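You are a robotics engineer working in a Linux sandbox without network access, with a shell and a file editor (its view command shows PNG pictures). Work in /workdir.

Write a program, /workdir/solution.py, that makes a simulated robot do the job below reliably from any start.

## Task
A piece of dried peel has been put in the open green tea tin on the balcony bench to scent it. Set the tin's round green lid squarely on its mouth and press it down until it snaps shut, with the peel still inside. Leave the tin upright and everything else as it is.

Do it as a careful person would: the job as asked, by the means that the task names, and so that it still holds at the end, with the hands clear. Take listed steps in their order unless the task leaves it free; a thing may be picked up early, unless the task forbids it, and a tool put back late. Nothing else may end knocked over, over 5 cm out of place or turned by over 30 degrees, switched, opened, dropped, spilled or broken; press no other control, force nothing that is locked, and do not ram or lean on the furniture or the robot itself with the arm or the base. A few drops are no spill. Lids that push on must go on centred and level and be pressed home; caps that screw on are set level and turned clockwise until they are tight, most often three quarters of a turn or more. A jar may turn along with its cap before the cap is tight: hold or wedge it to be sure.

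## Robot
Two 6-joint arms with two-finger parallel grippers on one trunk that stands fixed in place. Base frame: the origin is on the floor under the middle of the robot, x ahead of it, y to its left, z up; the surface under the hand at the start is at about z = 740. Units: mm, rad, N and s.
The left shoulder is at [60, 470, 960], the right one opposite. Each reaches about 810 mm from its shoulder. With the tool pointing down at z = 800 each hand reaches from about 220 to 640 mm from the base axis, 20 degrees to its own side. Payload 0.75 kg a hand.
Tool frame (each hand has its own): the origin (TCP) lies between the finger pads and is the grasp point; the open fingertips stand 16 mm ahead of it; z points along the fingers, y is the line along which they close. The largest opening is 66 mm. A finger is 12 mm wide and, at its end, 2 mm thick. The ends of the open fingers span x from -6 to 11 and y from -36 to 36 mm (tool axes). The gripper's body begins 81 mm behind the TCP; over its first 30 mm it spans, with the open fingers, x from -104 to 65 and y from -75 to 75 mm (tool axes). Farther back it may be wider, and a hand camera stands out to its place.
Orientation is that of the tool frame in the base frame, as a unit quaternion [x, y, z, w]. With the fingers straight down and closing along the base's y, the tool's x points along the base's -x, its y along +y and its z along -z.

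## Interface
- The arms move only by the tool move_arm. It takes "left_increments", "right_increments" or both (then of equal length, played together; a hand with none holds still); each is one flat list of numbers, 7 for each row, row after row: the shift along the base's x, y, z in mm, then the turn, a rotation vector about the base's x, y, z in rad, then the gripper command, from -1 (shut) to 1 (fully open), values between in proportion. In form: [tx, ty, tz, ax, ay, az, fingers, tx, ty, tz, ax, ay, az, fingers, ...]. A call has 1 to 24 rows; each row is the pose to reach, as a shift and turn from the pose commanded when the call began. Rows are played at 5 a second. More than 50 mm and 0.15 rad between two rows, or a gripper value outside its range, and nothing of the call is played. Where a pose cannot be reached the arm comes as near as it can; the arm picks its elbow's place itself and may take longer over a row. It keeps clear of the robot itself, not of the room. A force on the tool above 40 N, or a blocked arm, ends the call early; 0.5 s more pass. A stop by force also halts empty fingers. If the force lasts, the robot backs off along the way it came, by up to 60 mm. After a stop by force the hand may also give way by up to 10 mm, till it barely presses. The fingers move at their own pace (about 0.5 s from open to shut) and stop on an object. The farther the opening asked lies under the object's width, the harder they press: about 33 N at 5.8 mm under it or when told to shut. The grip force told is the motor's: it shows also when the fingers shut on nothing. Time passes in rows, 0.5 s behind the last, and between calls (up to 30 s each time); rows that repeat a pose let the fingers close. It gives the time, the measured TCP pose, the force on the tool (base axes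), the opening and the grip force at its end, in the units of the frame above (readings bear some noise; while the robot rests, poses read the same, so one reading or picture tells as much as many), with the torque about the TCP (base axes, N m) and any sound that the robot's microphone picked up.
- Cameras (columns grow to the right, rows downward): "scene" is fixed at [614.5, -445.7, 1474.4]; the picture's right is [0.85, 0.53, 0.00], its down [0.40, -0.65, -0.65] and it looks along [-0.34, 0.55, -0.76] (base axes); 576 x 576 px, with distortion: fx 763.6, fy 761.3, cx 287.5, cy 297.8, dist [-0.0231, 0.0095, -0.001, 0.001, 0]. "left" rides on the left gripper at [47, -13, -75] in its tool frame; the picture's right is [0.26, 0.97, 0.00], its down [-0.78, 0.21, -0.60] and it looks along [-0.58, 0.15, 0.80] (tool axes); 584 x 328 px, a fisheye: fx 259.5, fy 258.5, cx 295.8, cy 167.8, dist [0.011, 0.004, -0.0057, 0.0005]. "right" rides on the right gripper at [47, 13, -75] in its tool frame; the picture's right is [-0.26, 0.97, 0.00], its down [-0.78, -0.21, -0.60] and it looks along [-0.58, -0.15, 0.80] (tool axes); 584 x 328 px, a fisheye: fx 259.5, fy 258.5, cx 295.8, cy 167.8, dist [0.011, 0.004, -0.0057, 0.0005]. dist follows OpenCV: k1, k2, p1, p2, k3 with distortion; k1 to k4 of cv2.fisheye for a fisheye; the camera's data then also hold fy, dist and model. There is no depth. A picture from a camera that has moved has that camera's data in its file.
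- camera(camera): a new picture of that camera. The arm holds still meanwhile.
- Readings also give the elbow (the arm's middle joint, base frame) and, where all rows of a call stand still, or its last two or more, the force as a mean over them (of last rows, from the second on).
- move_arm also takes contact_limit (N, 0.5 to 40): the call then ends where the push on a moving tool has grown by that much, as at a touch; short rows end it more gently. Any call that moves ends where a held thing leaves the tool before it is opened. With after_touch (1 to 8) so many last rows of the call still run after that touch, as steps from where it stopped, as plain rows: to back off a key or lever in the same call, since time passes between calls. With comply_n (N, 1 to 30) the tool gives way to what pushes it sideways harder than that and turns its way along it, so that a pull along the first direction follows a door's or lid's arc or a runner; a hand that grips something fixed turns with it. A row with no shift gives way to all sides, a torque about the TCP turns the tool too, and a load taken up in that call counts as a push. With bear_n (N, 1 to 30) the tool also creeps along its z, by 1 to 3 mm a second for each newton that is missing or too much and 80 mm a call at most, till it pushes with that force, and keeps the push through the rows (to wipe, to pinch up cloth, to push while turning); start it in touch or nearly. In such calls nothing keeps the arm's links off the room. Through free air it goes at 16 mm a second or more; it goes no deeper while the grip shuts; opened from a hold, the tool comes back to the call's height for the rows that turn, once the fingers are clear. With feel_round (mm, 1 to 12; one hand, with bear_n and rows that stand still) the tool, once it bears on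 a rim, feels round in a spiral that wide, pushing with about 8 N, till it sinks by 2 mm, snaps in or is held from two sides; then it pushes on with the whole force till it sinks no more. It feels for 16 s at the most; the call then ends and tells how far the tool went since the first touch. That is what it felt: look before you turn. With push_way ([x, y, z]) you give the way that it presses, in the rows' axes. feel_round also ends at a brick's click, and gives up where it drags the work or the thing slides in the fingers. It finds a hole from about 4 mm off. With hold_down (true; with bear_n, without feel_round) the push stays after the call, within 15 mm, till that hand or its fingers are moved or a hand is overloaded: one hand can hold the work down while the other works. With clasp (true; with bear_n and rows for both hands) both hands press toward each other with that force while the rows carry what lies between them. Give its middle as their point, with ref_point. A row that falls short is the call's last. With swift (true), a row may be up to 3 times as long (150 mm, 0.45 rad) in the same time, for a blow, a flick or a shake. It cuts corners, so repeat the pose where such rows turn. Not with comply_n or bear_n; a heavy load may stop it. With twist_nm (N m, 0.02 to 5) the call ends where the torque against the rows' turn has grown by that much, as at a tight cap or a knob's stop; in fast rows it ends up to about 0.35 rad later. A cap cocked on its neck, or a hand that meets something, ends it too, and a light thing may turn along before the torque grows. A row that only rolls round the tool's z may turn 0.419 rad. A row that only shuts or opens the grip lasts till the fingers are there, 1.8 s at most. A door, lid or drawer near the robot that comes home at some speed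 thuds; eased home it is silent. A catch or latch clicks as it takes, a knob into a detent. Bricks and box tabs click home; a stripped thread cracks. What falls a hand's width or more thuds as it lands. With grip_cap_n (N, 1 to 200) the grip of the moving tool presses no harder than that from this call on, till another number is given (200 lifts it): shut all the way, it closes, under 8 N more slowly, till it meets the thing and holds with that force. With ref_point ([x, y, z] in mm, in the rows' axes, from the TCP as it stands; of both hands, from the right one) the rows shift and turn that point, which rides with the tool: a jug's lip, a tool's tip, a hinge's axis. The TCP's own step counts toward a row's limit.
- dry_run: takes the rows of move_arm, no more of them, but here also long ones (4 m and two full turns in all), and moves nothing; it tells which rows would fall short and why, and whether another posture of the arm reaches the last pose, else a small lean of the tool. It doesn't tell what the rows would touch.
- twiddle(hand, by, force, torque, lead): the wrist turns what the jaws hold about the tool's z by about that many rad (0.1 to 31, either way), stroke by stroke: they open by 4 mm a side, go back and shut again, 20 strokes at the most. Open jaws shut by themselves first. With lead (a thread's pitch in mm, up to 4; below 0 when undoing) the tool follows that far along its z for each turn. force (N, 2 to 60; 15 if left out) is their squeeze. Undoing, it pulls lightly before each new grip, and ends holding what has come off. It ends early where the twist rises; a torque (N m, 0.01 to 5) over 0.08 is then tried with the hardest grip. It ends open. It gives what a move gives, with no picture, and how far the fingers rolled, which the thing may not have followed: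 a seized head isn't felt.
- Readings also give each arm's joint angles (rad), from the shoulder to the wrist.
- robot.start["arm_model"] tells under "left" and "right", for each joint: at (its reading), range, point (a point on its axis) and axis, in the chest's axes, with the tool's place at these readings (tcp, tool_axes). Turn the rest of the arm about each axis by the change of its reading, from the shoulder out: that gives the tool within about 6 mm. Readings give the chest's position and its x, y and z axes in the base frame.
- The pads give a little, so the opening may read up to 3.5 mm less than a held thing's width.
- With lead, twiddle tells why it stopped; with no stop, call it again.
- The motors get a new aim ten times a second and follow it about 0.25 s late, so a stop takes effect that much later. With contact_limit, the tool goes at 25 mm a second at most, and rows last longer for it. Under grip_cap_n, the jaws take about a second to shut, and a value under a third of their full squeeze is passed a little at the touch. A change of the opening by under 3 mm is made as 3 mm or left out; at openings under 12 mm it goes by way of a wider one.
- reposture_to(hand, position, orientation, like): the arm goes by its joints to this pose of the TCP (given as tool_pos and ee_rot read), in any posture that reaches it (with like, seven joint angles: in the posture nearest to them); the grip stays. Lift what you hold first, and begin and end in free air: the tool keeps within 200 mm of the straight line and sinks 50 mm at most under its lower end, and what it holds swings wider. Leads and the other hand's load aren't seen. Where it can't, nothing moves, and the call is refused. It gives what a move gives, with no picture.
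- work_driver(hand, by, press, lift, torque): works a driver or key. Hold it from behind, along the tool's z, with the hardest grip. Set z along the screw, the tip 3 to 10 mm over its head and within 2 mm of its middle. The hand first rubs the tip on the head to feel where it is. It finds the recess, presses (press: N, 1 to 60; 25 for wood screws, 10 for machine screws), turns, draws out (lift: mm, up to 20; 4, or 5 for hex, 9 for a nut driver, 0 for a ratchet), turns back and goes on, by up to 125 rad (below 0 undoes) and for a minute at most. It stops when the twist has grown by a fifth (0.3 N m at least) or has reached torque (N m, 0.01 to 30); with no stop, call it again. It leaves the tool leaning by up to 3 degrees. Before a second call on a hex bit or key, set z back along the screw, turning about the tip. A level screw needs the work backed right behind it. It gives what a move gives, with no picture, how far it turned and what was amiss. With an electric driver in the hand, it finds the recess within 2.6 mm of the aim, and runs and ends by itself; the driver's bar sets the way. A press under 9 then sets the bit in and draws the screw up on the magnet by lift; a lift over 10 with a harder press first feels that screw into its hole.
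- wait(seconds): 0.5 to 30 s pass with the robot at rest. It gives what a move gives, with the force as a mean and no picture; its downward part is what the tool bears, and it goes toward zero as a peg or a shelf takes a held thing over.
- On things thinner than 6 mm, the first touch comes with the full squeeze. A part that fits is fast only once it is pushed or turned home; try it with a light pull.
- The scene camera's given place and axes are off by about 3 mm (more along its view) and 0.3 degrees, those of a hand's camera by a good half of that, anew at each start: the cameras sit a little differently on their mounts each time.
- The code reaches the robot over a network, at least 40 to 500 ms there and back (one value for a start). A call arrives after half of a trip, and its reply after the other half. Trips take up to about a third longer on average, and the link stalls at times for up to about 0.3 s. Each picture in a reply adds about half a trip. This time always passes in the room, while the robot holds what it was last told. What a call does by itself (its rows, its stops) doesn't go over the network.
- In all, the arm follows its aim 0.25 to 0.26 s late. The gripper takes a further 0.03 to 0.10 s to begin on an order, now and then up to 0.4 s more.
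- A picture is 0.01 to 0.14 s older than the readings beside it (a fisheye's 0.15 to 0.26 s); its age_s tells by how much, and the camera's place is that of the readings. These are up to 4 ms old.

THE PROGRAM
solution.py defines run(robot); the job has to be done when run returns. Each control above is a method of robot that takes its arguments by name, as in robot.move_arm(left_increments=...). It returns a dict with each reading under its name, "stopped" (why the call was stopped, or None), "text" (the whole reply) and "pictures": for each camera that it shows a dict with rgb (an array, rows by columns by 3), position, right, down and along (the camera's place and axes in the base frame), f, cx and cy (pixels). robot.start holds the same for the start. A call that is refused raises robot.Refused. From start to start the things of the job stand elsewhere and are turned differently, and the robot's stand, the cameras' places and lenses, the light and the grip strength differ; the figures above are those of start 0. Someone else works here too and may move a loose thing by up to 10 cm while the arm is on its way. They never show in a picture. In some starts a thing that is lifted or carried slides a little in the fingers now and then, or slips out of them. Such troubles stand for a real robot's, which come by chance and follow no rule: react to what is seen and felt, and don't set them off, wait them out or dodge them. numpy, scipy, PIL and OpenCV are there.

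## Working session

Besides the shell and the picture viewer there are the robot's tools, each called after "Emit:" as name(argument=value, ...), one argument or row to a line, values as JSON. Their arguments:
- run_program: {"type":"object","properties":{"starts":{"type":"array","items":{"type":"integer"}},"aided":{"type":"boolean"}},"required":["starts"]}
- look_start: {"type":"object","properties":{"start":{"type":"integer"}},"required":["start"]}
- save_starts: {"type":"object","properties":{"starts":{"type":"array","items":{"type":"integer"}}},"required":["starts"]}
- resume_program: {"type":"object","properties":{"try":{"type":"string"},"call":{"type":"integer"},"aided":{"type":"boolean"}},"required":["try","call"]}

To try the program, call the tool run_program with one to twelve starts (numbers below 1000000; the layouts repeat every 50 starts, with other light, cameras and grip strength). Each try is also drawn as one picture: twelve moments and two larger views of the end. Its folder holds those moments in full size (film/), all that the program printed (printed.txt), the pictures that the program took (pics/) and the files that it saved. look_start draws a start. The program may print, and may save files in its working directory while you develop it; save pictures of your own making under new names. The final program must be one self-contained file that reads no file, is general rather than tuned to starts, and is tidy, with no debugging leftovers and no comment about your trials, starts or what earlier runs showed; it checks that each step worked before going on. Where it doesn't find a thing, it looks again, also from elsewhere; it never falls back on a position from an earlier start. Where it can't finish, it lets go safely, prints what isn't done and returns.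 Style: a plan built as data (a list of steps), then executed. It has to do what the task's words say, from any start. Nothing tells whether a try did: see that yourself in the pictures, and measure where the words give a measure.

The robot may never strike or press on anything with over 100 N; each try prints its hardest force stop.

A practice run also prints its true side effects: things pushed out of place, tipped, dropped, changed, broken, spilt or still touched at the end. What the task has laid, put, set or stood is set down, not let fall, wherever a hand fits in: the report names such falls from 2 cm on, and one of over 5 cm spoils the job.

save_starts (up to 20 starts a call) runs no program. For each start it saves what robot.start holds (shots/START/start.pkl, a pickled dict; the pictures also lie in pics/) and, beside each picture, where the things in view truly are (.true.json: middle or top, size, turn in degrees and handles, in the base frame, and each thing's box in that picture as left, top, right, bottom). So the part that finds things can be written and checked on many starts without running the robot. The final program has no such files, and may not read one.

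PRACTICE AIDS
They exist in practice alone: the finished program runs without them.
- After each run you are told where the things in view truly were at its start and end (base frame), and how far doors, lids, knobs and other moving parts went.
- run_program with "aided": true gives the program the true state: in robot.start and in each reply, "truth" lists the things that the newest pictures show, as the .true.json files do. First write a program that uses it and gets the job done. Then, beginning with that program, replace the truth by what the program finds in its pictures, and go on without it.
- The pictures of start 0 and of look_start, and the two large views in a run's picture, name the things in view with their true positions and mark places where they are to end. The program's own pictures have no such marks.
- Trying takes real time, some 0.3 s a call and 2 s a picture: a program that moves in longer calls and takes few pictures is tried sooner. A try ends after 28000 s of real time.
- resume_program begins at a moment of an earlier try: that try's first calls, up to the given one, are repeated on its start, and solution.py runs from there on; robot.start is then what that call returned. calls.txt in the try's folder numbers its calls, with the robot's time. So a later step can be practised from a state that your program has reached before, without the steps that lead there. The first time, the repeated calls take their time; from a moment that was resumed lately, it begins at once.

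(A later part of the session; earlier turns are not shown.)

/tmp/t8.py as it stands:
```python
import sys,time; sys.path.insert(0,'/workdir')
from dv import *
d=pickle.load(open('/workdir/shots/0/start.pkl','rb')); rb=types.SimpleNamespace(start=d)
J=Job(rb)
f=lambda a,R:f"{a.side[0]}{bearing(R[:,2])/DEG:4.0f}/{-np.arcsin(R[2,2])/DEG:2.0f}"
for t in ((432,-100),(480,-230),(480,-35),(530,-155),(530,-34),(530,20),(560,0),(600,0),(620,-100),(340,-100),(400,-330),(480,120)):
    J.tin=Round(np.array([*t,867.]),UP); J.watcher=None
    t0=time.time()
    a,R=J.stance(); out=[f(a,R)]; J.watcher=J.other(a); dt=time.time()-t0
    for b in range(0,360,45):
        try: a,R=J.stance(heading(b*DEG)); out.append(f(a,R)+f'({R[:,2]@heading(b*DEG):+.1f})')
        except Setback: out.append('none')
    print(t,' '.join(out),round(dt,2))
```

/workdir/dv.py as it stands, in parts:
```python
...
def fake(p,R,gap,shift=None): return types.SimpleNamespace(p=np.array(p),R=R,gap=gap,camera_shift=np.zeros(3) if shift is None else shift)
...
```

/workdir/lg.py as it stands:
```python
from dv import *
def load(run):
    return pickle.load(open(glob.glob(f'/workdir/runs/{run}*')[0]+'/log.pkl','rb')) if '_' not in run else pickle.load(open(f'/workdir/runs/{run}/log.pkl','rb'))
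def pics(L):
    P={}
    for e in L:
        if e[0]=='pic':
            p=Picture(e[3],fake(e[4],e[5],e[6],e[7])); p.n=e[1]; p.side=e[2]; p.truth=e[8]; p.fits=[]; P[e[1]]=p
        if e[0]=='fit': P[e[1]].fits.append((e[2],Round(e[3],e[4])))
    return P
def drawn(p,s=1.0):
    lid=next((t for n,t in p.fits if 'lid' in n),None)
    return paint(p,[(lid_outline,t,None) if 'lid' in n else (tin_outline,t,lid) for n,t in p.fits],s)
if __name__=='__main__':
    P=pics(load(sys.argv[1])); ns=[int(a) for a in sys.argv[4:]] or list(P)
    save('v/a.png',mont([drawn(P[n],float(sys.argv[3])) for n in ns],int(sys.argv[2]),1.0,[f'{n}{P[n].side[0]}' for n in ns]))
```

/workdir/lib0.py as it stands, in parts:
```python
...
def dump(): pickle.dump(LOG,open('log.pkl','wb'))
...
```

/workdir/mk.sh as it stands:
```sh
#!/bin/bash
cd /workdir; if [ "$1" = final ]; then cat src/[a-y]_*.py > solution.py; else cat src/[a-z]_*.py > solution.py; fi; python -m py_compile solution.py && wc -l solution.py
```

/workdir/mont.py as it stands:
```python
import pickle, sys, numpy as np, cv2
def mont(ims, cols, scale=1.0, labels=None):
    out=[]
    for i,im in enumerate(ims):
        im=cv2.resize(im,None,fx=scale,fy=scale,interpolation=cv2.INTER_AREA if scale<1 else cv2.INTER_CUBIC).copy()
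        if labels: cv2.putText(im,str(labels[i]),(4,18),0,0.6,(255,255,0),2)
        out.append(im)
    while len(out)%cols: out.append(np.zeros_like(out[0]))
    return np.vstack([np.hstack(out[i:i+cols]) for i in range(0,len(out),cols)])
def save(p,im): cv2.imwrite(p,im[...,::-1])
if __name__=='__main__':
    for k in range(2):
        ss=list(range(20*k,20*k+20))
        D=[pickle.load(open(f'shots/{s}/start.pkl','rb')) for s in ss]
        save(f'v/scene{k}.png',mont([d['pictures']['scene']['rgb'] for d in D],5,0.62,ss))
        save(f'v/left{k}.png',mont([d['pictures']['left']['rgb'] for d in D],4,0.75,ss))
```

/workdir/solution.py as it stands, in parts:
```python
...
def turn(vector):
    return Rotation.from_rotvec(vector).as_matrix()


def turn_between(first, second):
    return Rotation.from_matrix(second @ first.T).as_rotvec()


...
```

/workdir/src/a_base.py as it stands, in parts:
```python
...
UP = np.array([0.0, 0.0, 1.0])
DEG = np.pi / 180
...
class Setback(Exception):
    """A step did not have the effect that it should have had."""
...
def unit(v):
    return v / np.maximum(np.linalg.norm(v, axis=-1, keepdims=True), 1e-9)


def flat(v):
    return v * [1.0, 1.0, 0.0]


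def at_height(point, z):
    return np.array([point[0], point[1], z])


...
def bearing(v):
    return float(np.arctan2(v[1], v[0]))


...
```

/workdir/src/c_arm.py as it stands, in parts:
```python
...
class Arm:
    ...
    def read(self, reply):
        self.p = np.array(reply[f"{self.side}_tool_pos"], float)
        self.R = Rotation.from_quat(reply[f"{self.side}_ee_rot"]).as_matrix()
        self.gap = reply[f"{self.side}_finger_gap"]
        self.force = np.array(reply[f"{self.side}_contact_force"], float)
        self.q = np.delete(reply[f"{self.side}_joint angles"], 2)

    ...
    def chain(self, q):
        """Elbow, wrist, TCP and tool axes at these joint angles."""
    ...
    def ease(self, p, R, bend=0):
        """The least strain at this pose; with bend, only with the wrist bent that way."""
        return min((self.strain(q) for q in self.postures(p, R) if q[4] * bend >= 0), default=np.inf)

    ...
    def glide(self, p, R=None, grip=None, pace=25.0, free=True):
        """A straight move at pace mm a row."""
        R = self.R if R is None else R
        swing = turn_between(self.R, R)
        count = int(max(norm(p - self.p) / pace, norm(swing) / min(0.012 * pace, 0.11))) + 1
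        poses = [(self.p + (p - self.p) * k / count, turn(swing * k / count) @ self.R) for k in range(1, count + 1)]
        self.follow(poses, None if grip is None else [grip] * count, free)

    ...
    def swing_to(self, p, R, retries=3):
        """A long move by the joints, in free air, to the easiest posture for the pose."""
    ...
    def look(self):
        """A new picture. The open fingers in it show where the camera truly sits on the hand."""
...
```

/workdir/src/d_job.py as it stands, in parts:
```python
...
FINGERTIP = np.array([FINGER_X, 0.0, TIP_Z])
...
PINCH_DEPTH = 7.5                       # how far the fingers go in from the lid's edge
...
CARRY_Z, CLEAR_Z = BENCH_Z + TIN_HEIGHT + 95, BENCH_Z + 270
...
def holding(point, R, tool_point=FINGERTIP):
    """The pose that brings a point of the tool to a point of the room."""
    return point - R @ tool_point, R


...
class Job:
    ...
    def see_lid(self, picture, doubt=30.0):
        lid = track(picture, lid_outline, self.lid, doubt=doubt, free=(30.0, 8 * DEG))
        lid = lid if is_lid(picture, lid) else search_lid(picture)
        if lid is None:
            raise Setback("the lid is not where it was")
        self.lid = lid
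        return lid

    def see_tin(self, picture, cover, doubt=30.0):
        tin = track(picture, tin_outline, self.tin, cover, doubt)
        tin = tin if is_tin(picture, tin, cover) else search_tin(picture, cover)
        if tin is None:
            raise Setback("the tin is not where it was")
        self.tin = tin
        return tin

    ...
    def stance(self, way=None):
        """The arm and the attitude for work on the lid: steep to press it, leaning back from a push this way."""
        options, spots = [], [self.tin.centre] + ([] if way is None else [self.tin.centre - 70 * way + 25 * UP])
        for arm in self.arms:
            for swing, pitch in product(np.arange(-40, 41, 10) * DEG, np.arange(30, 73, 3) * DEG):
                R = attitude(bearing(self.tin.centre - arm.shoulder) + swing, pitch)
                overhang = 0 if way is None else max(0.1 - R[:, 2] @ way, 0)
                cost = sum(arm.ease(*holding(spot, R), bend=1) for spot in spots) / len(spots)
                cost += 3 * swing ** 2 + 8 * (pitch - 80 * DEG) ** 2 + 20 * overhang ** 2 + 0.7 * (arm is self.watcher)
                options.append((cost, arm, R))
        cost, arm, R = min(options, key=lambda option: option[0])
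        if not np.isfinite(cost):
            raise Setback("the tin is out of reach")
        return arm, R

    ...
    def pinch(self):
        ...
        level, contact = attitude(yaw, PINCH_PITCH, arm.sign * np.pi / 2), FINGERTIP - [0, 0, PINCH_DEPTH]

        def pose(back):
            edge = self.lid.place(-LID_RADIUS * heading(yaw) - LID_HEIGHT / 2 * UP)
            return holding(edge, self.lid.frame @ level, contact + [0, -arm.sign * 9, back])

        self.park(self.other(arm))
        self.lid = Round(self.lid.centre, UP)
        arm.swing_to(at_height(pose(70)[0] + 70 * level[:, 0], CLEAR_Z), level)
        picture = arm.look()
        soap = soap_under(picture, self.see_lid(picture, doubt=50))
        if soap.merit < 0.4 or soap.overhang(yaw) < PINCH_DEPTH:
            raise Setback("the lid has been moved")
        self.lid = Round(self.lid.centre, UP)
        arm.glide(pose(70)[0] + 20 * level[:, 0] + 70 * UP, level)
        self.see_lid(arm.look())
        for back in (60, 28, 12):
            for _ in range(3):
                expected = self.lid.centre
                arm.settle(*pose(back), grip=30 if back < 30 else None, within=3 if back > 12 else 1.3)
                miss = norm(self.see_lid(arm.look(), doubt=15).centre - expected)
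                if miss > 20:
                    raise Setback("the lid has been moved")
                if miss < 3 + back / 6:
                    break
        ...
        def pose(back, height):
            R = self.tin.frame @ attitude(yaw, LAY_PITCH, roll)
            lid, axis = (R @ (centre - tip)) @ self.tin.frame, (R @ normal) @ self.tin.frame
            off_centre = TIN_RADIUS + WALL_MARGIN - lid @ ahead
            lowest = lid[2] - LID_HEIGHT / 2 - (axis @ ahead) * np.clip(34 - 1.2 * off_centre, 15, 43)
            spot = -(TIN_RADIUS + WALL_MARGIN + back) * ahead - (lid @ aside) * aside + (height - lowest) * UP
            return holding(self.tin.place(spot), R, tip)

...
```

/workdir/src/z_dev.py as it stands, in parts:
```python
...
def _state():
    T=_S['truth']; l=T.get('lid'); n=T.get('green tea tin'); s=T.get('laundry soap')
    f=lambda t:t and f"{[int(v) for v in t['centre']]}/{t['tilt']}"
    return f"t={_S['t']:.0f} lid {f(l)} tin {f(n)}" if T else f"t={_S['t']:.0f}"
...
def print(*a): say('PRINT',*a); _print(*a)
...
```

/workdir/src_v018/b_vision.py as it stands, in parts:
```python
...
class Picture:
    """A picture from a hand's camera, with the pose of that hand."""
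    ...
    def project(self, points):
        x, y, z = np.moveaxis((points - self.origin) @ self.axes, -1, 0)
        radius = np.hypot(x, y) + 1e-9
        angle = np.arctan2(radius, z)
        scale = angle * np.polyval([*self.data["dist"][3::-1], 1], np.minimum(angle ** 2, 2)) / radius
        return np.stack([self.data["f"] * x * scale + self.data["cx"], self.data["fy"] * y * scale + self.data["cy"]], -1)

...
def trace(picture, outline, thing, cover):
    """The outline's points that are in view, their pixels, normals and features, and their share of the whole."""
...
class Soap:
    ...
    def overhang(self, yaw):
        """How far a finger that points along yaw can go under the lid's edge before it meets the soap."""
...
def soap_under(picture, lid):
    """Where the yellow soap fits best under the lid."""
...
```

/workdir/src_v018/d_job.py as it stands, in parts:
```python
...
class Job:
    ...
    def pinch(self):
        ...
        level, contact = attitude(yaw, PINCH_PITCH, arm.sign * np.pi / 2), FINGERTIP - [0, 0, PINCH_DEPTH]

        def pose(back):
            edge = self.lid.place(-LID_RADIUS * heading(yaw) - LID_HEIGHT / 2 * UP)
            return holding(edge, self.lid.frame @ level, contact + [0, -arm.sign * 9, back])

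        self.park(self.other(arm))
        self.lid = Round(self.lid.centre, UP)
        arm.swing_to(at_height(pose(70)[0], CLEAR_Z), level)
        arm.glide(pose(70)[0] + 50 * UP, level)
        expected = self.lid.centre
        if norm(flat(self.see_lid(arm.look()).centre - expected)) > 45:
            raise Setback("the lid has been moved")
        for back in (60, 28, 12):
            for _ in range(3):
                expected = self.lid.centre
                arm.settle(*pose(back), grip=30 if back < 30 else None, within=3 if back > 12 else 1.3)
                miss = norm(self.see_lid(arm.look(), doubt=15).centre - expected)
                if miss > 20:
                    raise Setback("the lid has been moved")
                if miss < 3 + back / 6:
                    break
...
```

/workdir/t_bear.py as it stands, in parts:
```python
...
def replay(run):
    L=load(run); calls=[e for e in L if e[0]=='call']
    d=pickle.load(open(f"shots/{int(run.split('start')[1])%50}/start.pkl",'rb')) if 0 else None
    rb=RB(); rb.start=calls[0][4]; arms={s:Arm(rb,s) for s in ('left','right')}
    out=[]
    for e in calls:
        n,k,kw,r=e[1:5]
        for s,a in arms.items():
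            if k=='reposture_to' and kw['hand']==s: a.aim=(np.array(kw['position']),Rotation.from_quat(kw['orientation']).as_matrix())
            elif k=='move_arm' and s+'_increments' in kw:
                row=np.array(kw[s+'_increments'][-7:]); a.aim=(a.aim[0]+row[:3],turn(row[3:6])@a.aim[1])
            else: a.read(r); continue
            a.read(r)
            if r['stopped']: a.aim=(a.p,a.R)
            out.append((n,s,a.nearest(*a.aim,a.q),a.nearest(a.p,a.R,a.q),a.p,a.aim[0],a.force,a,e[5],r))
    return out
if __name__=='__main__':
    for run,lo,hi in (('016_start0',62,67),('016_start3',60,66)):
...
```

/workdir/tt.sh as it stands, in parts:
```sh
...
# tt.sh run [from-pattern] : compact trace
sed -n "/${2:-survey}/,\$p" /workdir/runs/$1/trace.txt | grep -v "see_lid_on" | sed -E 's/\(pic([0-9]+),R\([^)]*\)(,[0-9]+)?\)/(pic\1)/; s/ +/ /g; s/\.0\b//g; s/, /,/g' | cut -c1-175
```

```bash
cd /workdir && cat > t_nudge.py <<'E'
import sys,re; sys.path.insert(0,'/workdir')
from t_bear import *
def nudges(run):
    tr=open(f'/workdir/runs/{run}/trace.txt').read().split('\n'); R=replay(run); L=load(run)
    calls={e[1]:e for e in L if e[0]=='call'}; fits=[e for e in L if e[0]=='fit']; P={e[1]:e for e in L if e[0]=='pic'}
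    starts=[int(l.split()[-1]) for l in tr if l.startswith('> nudge')]
    for n0 in starts:
        # the push is the longest move_arm call with grip 0 after n0
        seq=[r for r in R if r[0]>n0]
        k=next((i for i,r in enumerate(seq) if calls[r[0]][2]=='move_arm' and r[9][r[1]+'_finger_gap']<3),None)
        if k is None: continue
        j=next((i for i in range(k,len(seq)) if seq[i][9][seq[i][1]+'_finger_gap']>30),None)
        if j is None or any(r[9]['stopped'] for r in seq[k:j]): continue
        yield n0,seq[k:j],calls,fits,P
if __name__=='__main__':
  for run in sys.argv[1:]:
    for n0,seq,calls,fits,P in nudges(run):
        up,back,end=seq[-1],seq[-2],seq[-3]
        i=-4
        if len(calls[seq[i][0]][3][seq[i][1]+'_increments'])==24*7: i=-5
        pre=seq[i]
        f=[e for e in fits if e[1]<end[0] and e[2]=='see_lid'][-1]; c,ax=f[3],f[4]
        T0=P[f[1]][8]; T1=P[min(n for n in P if n>end[0])][8]
        off=lambda T:np.array(T['lid']['centre'][:2])-T['green tea tin']['centre'][:2]
        a=end[7]; Rm=a.chain(end[3])[3]; tip=lambda r:r[4]+a.chain(r[3])[3]@FINGERTIP
        w=unit(flat(c-tip(pre))); sd=np.cross(UP,w)
        loc=lambda r:np.round([(tip(r)-c)@w,(tip(r)-c)@sd,(tip(r)-c)@UP],1)
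        d=np.r_[off(T1)-off(T0),0]
        print(run[4:],end[0],f'w{bearing(w)/DEG:.0f}','pre',loc(pre),'end',loc(end),'back',loc(back),'| off',off(T0),'->',off(T1),f'moved {d@w:.0f},{d@sd:.0f}')
E
python t_nudge.py 019_start{5,12,15,16,17,18,19,20,22}
```

```text
start5 57 w-14 pre [-54.8   0.   -8.3] end [-41.4  -0.3  -8.2] back [-54.1  -0.2  -9.7] | off [-13.   4.] -> [-5.  4.] moved 8,2
start5 70 w-27 pre [-54.7  -0.   -8.6] end [-41.    1.1  -8. ] back [-53.3   1.2  -7. ] | off [-5.  4.] -> [5. 5.] moved 8,5
start5 95 w-142 pre [-53.7  -0.   -8.3] end [-40.5  -0.   -5. ] back [-52.5  -0.9  -5.9] | off [5. 5.] -> [ 3. -3.] moved 6,5
start5 115 w132 pre [-54.1  -0.   -6. ] end [-42.3   0.7  -5.7] back [-54.1   0.3  -4.3] | off [ 3. -3.] -> [-4. -1.] moved 6,4
start5 128 w25 pre [-53.7   0.   -5.3] end [-41.9   1.   -6.2] back [-53.2   1.2  -6. ] | off [-4. -1.] -> [0. 0.] moved 4,-1
start12 53 w-32 pre [-54.9   0.   -3.4] end [-39.    0.6  -5.7] back [-49.4   2.7  -4.6] | off [-12.   8.] -> [-7.  6.] moved 5,1
start12 69 w-39 pre [-53.5  -0.   -4.1] end [-36.4  -2.6  -7.6] back [-46.4  -1.8  -5.8] | off [-7.  6.] -> [ 3. -4.] moved 14,-1
start12 82 w121 pre [-54.3  -0.  -12.1] end [-43.8  -0.8  -7.9] back [-56.7  -2.7  -8.3] | off [ 3. -4.] -> [0. 0.] moved 5,1
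start15 50 w-35 pre [-55.4  -0.   -7.2] end [-29.7  -2.2  -8. ] back [-41.4  -1.1  -7.1] | off [-19.  15.] -> [-4. 10.] moved 15,4
start15 64 w-82 pre [-56.1  -0.   -5.1] end [-44.7   2.9  -3.6] back [-55.4   1.2  -3.4] | off [-4. 10.] -> [-4.  5.] moved 5,-1
start15 77 w-55 pre [-54.5   0.   -5.4] end [-38.7  -1.1  -6.2] back [-50.3  -0.3  -6. ] | off [-4.  5.] -> [11.  1.] moved 12,10
start15 92 w-170 pre [-59.    0.   -9.6] end [-47.8  -1.7  -5.6] back [-59.9  -1.   -5. ] | off [11.  1.] -> [0. 3.] moved 10,-4
start15 105 w-101 pre [-57.8  -0.   -5.4] end [-47.    1.8  -4.3] back [-59.5   0.1  -3.4] | off [0. 3.] -> [0. 0.] moved 3,1
start16 51 w-7 pre [-55.2   0.   -8.2] end [-29.6   1.2  -8.3] back [-41.1   1.   -9.2] | off [-25.   3.] -> [-8. -2.] moved 17,-3
start16 64 w17 pre [-54.7  -0.   -4.9] end [-38.    1.6  -5.7] back [-50.4   2.3  -5.5] | off [-8. -2.] -> [0. 0.] moved 8,-0
start17 53 w-24 pre [-55.4  -0.   -8.1] end [-41.8  -0.4  -7.4] back [-53.8  -0.1  -8. ] | off [-12.   7.] -> [-5.  1.] moved 9,-3
start17 66 w-8 pre [-54.7  -0.   -9.8] end [-42.9   0.7  -8.2] back [-54.3   0.8  -8.8] | off [-5.  1.] -> [ -1. -13.] moved 6,-13
start17 79 w86 pre [-55.9   0.   -8.1] end [-42.1   0.   -8.2] back [-54.    0.   -7.4] | off [ -1. -13.] -> [ 0. -3.] moved 10,-0
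start17 94 w106 pre [-54.1   0.   -6.4] end [-45.8  -0.7  -5.2] back [-57.4  -2.1  -5.3] | off [ 0. -3.] -> [0. 0.] moved 3,-1
start18 53 w-20 pre [-55.7   0.  -10.3] end [-32.   -0.6  -8.6] back [-45.    1.1  -7.4] | off [-22.  11.] -> [-5.  1.] moved 19,-4
start18 68 w-5 pre [-55.    0.   -8.1] end [-43.7   1.6  -7.8] back [-55.7   1.8  -8.8] | off [-5.  1.] -> [1. 0.] moved 6,-0
start19 56 w-23 pre [-55.4   0.   -8.9] end [-27.6  -0.8  -8.4] back [-38.9  -0.4  -8.8] | off [-23.  13.] -> [-13.   9.] moved 11,0
start19 72 w-29 pre [-55.4   0.   -6.8] end [-37.8  -0.7  -6. ] back [-50.8  -0.7  -7.7] | off [-13.   9.] -> [0. 0.] moved 16,-2
start20 64 w5 pre [-53.    0.   -5.1] end [-36.7  -0.6  -6.1] back [-49.2  -0.7  -5.7] | off [-10.   1.] -> [1. 0.] moved 11,-2
start22 95 w-33 pre [-54.1   0.   -9.3] end [-35.2  -0.2  -8.6] back [-46.6   1.3  -7.4] | off [-15.  13.] -> [2. 1.] moved 21,-1
start22 108 w-154 pre [-60.7   0.   -5.2] end [-51.2   1.   -2.8] back [-62.5   1.3  -4. ] | off [2. 1.] -> [-1.  0.] moved 3,-0
```

```bash
cd /workdir && cat > mkexp.py <<'E'
"""mkexp.py RUN first last [rows per piece]: solution.py replays these calls in pieces, with a look by the other hand after each"""
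import sys; from lg import *
run,lo,hi=sys.argv[1],int(sys.argv[2]),int(sys.argv[3]); per=int(sys.argv[4]) if len(sys.argv)>4 else 1
calls=[e for e in load(run) if e[0]=='call' and lo<=e[1]<=hi]
steps=[]
for e in calls:
    key=next(k for k in e[3] if 'incr' in k); rows=np.array(e[3][key]).reshape(-1,7); last=np.zeros(7)
    for i in range(0,len(rows),per):
        ch=rows[i:i+per]; steps.append((e[1],key,[x for r in ch for x in [*(r[:3]-last[:3]),*turn_between(turn(last[3:6]),turn(r[3:6])),r[6]]])); last=ch[-1]
open('solution.py','w').write(f'''import pickle,numpy as np
STEPS={[(n,k,[float(x) for x in r]) for n,k,r in steps]!r}
def run(robot):
    out=[]
    for n,k,r in STEPS:
        o=robot.move_arm(**{{k:r}}); side=k.split('_')[0]; other='left' if side=='right' else 'right'
        c=robot.camera(camera=other); T={{t['name']:t for t in c['truth']}}
        l,t=T['lid'],T['green tea tin']
        print(n,o[side+'_tool_pos'],'lid',l['centre'],l['tilt'],'tin',t['centre'],t['tilt'],o.get('heard') or '')
        out.append((c['pictures'][other],T))
    pickle.dump(out,open('exp.pkl','wb'))
''')
print(len(steps))
E
python mkexp.py 019_start17 66 68 2; sed -n 60,70p runs/019_start17/calls.txt | cut -c1-100
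```

```text
12
60 93.7 s camera
61 95.4 s move_arm
62 95.5 s camera
63 97.7 s move_arm
64 99.6 s move_arm
65 101.2 s move_arm
66 104.0 s move_arm
67 105.6 s move_arm
68 107.5 s move_arm
69 109.2 s move_arm
70 109.3 s camera
```

Emit:
resume_program(
  try="019_start17",
  call=65,
  aided=true,
)

```text
start 17: the program ran to its end; ended at 115 s after 24 calls; force stops 0; side effects: none; picture: runs/020_start17/film.png
truly, at the start (base frame, mm): green tea tin middle [432.0, -120.0, 803.0], turned 90.0 degrees; lid middle [460.0, 30.0, 777.0], turned 90.0 degrees; laundry soap middle [460.0, 30.0, 756.0], turned 90.0 degrees; iron heat dial middle [380.0, 345.0, 819.0], turned to 0.0 degrees (shut 0.0, open 270.0); iron middle [380.0, 330.0, 816.0], turned 90.0 degrees; dried peel middle [432.0, -120.0, 749.0], turned 90.0 degrees; spring onion pot middle [680.0, 170.0, 919.0], turned 90.0 degrees; clothes peg middle [252.0, -400.0, 745.0], turned 120.0 degrees; clothes peg middle [481.0, -374.0, 749.0], turned 89.0 degrees; clothes peg middle [506.0, -360.0, 749.0], turned 89.0 degrees; iron cord middle [609.0, 341.0, 772.0]
truly, at the end (base frame, mm): green tea tin middle [432.0, -120.0, 803.0], turned 90.0 degrees; lid middle [437.0, -133.0, 870.0], turned 49.0 degrees; laundry soap middle [458.0, 31.0, 756.0], turned 89.0 degrees; iron heat dial middle [380.0, 345.0, 819.0], turned to 0.0 degrees (shut 0.0, open 270.0); clothes peg middle [506.0, -360.0, 749.0], turned 89.0 degrees; clothes peg middle [531.0, -365.0, 749.0], turned 90.0 degrees; iron middle [380.0, 330.0, 816.0], turned 90.0 degrees; clothes peg middle [557.0, -367.0, 749.0], turned 91.0 degrees; clothes peg middle [252.0, -400.0, 745.0], turned 120.0 degrees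; clothes peg middle [582.0, -361.0, 749.0], turned 90.0 degrees; clothes peg middle [506.0, -431.0, 749.0], turned 91.0 degrees; clothes peg middle [531.0, -433.0, 749.0], turned 92.0 degrees; peg basket middle [552.0, -430.0, 765.0], turned 90.0 degrees; clothes peg middle [557.0, -439.0, 749.0], turned 88.0 degrees; spring onion pot middle [680.0, 170.0, 919.0], turned 90.0 degrees; clothes peg middle [583.0, -433.0, 749.0], turned 92.0 degrees
truly, parts that move: iron heat dial turns from 0 (shut) to 270 (open) degrees: 0 at the start, 0 to 0 on the way, 0 at the end
66 [372.8, -107.8, 874.7] lid [427.0, -119.0, 870.0] 8 tin [432.0, -120.0, 803.0] 0 
66 [375.1, -108.2, 874.7] lid [434.0, -127.0, 870.0] 8 tin [432.0, -120.0, 803.0] 0 
66 [377.6, -108.9, 874.6] lid [434.0, -127.0, 870.0] 8 tin [432.0, -120.0, 803.0] 0 
66 [380.5, -108.6, 873.9] lid [435.0, -128.0, 870.0] 8 tin [432.0, -120.0, 803.0] 0 
66 [383.4, -109.1, 874.4] lid [437.0, -133.0, 870.0] 10 tin [432.0, -120.0, 803.0] 0 
66 [383.5, -109.0, 874.4] lid [437.0, -133.0, 870.0] 10 tin [432.0, -120.0, 804.0] 0 
67 [378.6, -107.3, 875.4] lid [437.0, -133.0, 870.0] 10 tin [432.0, -120.0, 803.0] 0 
67 [371.2, -106.5, 875.1] lid [437.0, -133.0, 870.0] 10 tin [432.0, -120.0, 803.0] 0 
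67 [371.0, -106.6, 875.1] lid [437.0, -133.0, 870.0] 10 tin [432.0, -120.0, 803.0] 0 
68 [371.6, -106.7, 885.6] lid [437.0, -133.0, 870.0] 10 tin [432.0, -120.0, 803.0] 0 
68 [371.5, -107.3, 908.2] lid [437.0, -133.0, 870.0] 10 tin [432.0, -120.0, 803.0] 0 
68 [371.5, -107.2, 920.3] lid [437.0, -133.0, 870.0] 10 tin [432.0, -120.0, 803.0] 0
```

```bash
cd /workdir && cat > vexp.py <<'E'
from dv import *
out=pickle.load(open(f'/workdir/runs/{sys.argv[1]}/exp.pkl','rb')); ims=[]
for d,T in out[:int(sys.argv[2])]:
    l,t,r,b=T['lid']['box']; u,v=int((l+r)/2),int((t+b)/2)
    if not ims: u0,v0=u,v
    im=cv2.copyMakeBorder(d['rgb'],80,80,80,80,0)[v0+80-45:v0+80+45,u0+80-60:u0+80+60]
    ims.append(cv2.resize(im,None,fx=3.2,fy=3.2,interpolation=cv2.INTER_CUBIC))
save('v/a.png',mont(ims,3,1.0,[str(i) for i in range(len(ims))]))
E
python vexp.py 020_start17 6
```

```text
Traceback (most recent call last):
  File "/workdir/vexp.py", line 4, in <module>
    l,t,r,b=T['lid']['box']; u,v=int((l+r)/2),int((t+b)/2)
            ~~~~~~~~^^^^^^^
KeyError: 'box'
```

View /workdir/v/a.png

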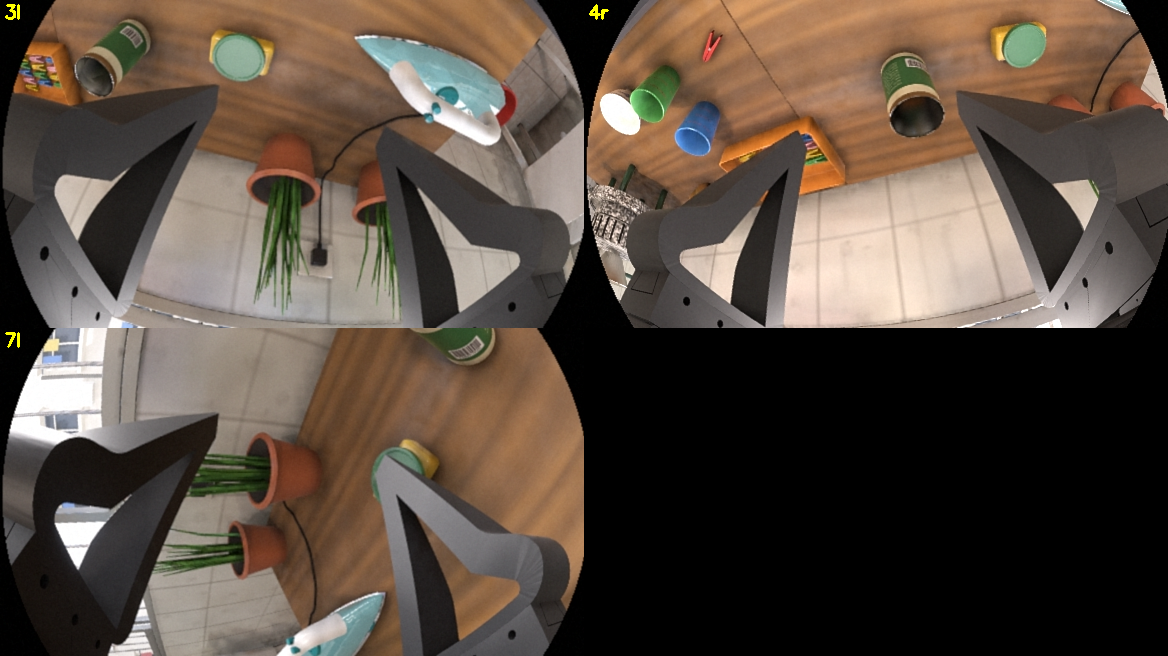

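```bash
cd /workdir && cat > vexp.py <<'E'
from dv import *
out=pickle.load(open(f'/workdir/runs/{sys.argv[1]}/exp.pkl','rb')); ims=[]
for d,T in out[:int(sys.argv[2])]:
    if not ims:
        p=Picture(d,fake([0,0,0],np.eye(3),66)); u0,v0=p.project(np.array(T['lid']['centre'])).astype(int)
    im=cv2.copyMakeBorder(d['rgb'],80,80,80,80,0)[v0+80-45:v0+80+45,u0+80-60:u0+80+60]
    ims.append(cv2.resize(im,None,fx=3.2,fy=3.2,interpolation=cv2.INTER_CUBIC))
save('v/a.png',mont(ims,3,1.0,[str(i) for i in range(len(ims))]))
E
python vexp.py 020_start17 6 && echo ok
```

```text
ok
```

View /workdir/v/a.png

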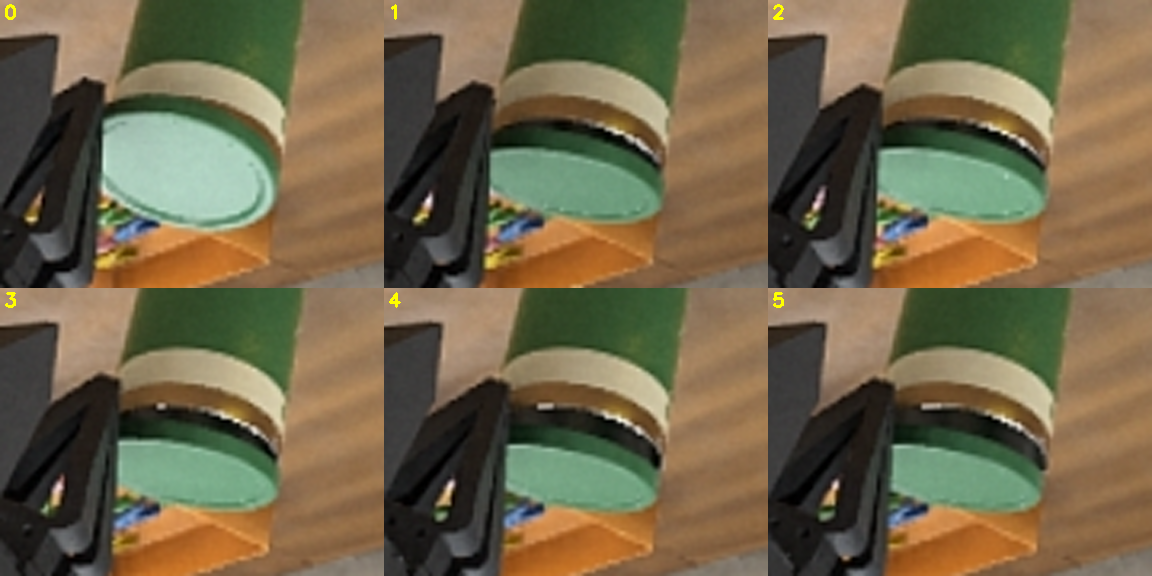

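```bash
cd /workdir && python - <<'E'
p='src/d_job.py'; s=open(p).read()
old=s[s.index("        arm.swing_to(at_height(pose(70)[0] + 70 * level[:, 0], CLEAR_Z), level)"):s.index("        for back in (60, 28, 12):")]
new='''        arm.swing_to(at_height(pose(70)[0], CLEAR_Z), level)
        picture = self.find_lid(arm, [pose(70)[0] + side * level[:, 0] + up * UP for side, up in ((20, 55), (60, 75), (-10, 90))])
        soap = soap_under(picture, self.lid)
        if soap.merit < 0.3 or soap.overhang(yaw) < PINCH_DEPTH - 3:
            raise Setback("the lid has been moved")
'''
s=s.replace(old,new)
s=s.replace('''    def see_tin(self, picture, cover, doubt=30.0):''','''    def find_lid(self, arm, places):
        """Look for the lid from one place after another. Gives the picture that shows it."""
        for p in places:
            arm.glide(p)
            picture = arm.look()
            with suppress(Setback):
                self.see_lid(picture, doubt=40)
                return picture
        raise Setback("the lid is not where it was")

    def see_tin(self, picture, cover, doubt=30.0):''')
s=s.replace("self.tin.centre - 70 * way + 25 * UP]","self.tin.centre - 80 * way + 25 * UP]")
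s=s.replace("cost = sum(arm.ease(*holding(spot, R), bend=1) for spot in spots) / len(spots)","cost = 3 * max(arm.ease(*holding(spot, R), bend=1) for spot in spots)")
s=s.replace("np.arange(30, 73, 3) * DEG):","np.arange(24, 73, 3) * DEG):")
open(p,'w').write(s)
E
./mk.sh; python /tmp/t8.py; grep -h -B1 -A1 "None snap" runs/01[6-9]*/trace.txt | grep bear | awk 'NR%2==0' | sed -E 's/ +/ /g; s/t=.*tin//' | cut -c1-80
```

```text
1103 solution.py
(432, -100) r  45/72 r  45/72(+0.2) r  45/72(+0.3) r  45/72(+0.2) r  55/72(+0.1) r  65/72(-0.1) l -57/51(+0.1) r  25/72(-0.1) r  35/72(+0.1) 0.02
(480, -230) r  30/72 r  30/72(+0.3) r  30/72(+0.3) r  30/72(+0.2) r  40/72(-0.0) r  50/72(-0.2) r  10/72(-0.3) r  10/72(-0.1) r  30/72(+0.1) 0.02
(480, -35) r  46/69 r  46/69(+0.2) r  46/69(+0.4) r  46/69(+0.3) r  56/66(+0.1) r  66/54(-0.2) l -50/57(+0.0) l -50/57(+0.4) r  36/66(+0.1) 0.03
(530, -155) r  34/72 r  34/72(+0.3) r  34/72(+0.3) r  34/72(+0.2) r  44/72(-0.0) r  54/63(-0.3) r  24/63(-0.4) r  14/66(-0.1) r  34/72(+0.1) 0.02
(530, -34) r  43/60 r  43/60(+0.4) r  43/60(+0.5) r  43/60(+0.3) r  53/57(+0.1) r  63/42(-0.3) l -47/48(+0.0) l -47/48(+0.5) r  43/60(+0.0) 0.02
(530, 20) l -44/60 l -44/60(+0.4) l -44/57(+0.0) r  46/51(+0.5) r  46/51(+0.0) l -64/39(-0.3) l -44/57(-0.0) l -44/60(+0.3) l -44/60(+0.5) 0.02
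(560, 0) l -43/51 l -43/51(+0.5) l -43/48(+0.0) r  43/51(+0.4) r  43/48(-0.0) l -53/33(-0.5) l -43/48(-0.0) l -43/51(+0.4) l -43/51(+0.6) 0.02
(600, 0) l -41/42 l -41/42(+0.6) l -41/42(+0.1) r  41/42(+0.5) r  41/39(-0.1) l -51/24(-0.6) l -41/39(-0.1) l -41/42(+0.5) l -41/45(+0.7) 0.02
(620, -100) r  33/54 r  33/54(+0.5) r  33/54(+0.6) r  33/54(+0.3) r  43/45(-0.0) r  43/36(-0.6) r  23/33(-0.8) r  13/36(-0.2) r  33/54(+0.1) 0.01
(340, -100) r  53/72 r  53/72(+0.2) r  53/72(+0.3) r  53/72(+0.2) r  53/72(+0.0) r  73/72(-0.1) l -64/63(+0.1) l -64/63(+0.4) r  43/72(+0.0) 0.02
(400, -330) r  22/72 r  22/72(+0.3) r  22/72(+0.3) r  22/72(+0.1) r  32/72(-0.1) r  42/72(-0.2) r   2/72(-0.2) r  12/72(-0.1) r  22/72(+0.1) 0.01
(480, 120) l -40/72 l -40/72(+0.2) l -40/72(+0.0) l -20/69(-0.1) r  55/39(+0.1) l -60/66(-0.2) l -50/72(+0.0) l -40/72(+0.2) l -40/72(+0.3) 0.02
 bear -18.0 [ 475.3 -137.9 890.4] [ 1.6 2.7 13.9]  [479, -135, 805]/2
 bear -22.0 [ 530.5 -207.2 891.3] [15.5 9. 19.6]  [534, -209, 804]/2
 bear -24.0 [ 486.6 -195.5 889.9] [-7.1 -7.7 16.2]  [487, -199, 804]/1
 bear -24.0 [ 466.3 -166.3 890.3] [-6. -5.8 18.1]  [469, -165, 804]/1
 bear -20.0 [ 530.1 -119.1 889.6] [-10.2 -7.3 11.6]  [532, -115, 804]/1
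 bear -20.0 [ 475. -173.9 887.1] [ 5. 3.4 17.2]  [479, -170, 804]/1
 bear -32.0 [445.6 -75.5 888. ] [ -9.7 -10.7 22.3]  [446, -72, 804]/0
 bear -32.0 [480.5 -42. 888.4] [-10.7 -11.4 22.4]  [479, -36, 804]/1
 bear -28.0 [ 526.6 -150. 889.6] [-10.6 -7.9 20.7]  [528, -155, 804]/1
 bear -24.0 [ 479. -197.3 887.9] [-8.5 -5.6 16.4]  [480, -196, 804]/1
 bear -28.0 [525.8 13. 886. ] [ 1.4 -2.1 23.8]  [529, 8, 804]/0
 bear -32.0 [ 477.5 -226.6 889.9] [-2.8 -1.1 28.1]  [480, -230, 804]/0
 bear -28.0 [479.5 -73.8 886.9] [-6.5 -7.6 20.3]  [479, -75, 804]/0
 bear -24.0 [ 474.5 -141.8 890.9] [-3.2 -4.2 18.6]  [478, -135, 804]/1
 bear -24.0 [ 476.7 -171. 890.2] [-6. -4.9 17.3]  [480, -169, 804]/0
 bear -28.0 [ 527.4 -177.2 886.9] [-7.1 -2.2 23.2]  [530, -174, 804]/0
 bear -36.0 [ 431.2 -116.1 890.1] [ -8.4 -11.5 27.4]  [433, -120, 804]/1
 bear -20.0 [ 444.5 -120.9 889.6] [-4.8 -2. 13.4]  [446, -121, 804]/1
 bear -28.0 [ 527.9 -112.4 889.4] [-12.4 -10.7 19.2]  [529, -112, 804]/0
 bear -28.0 [530.4 36.5 887. ] [-16.1 14.5 20.4]  [530, 24, 804]/1
 bear -28.0 [ 477.3 -134.3 888.9] [-9.7 -7.9 19.8]  [478, -132, 804]/1
 bear -28.0 [528.9 -40.3 886.6] [-0.4 -1.2 22.6]  [529, -34, 804]/0
```

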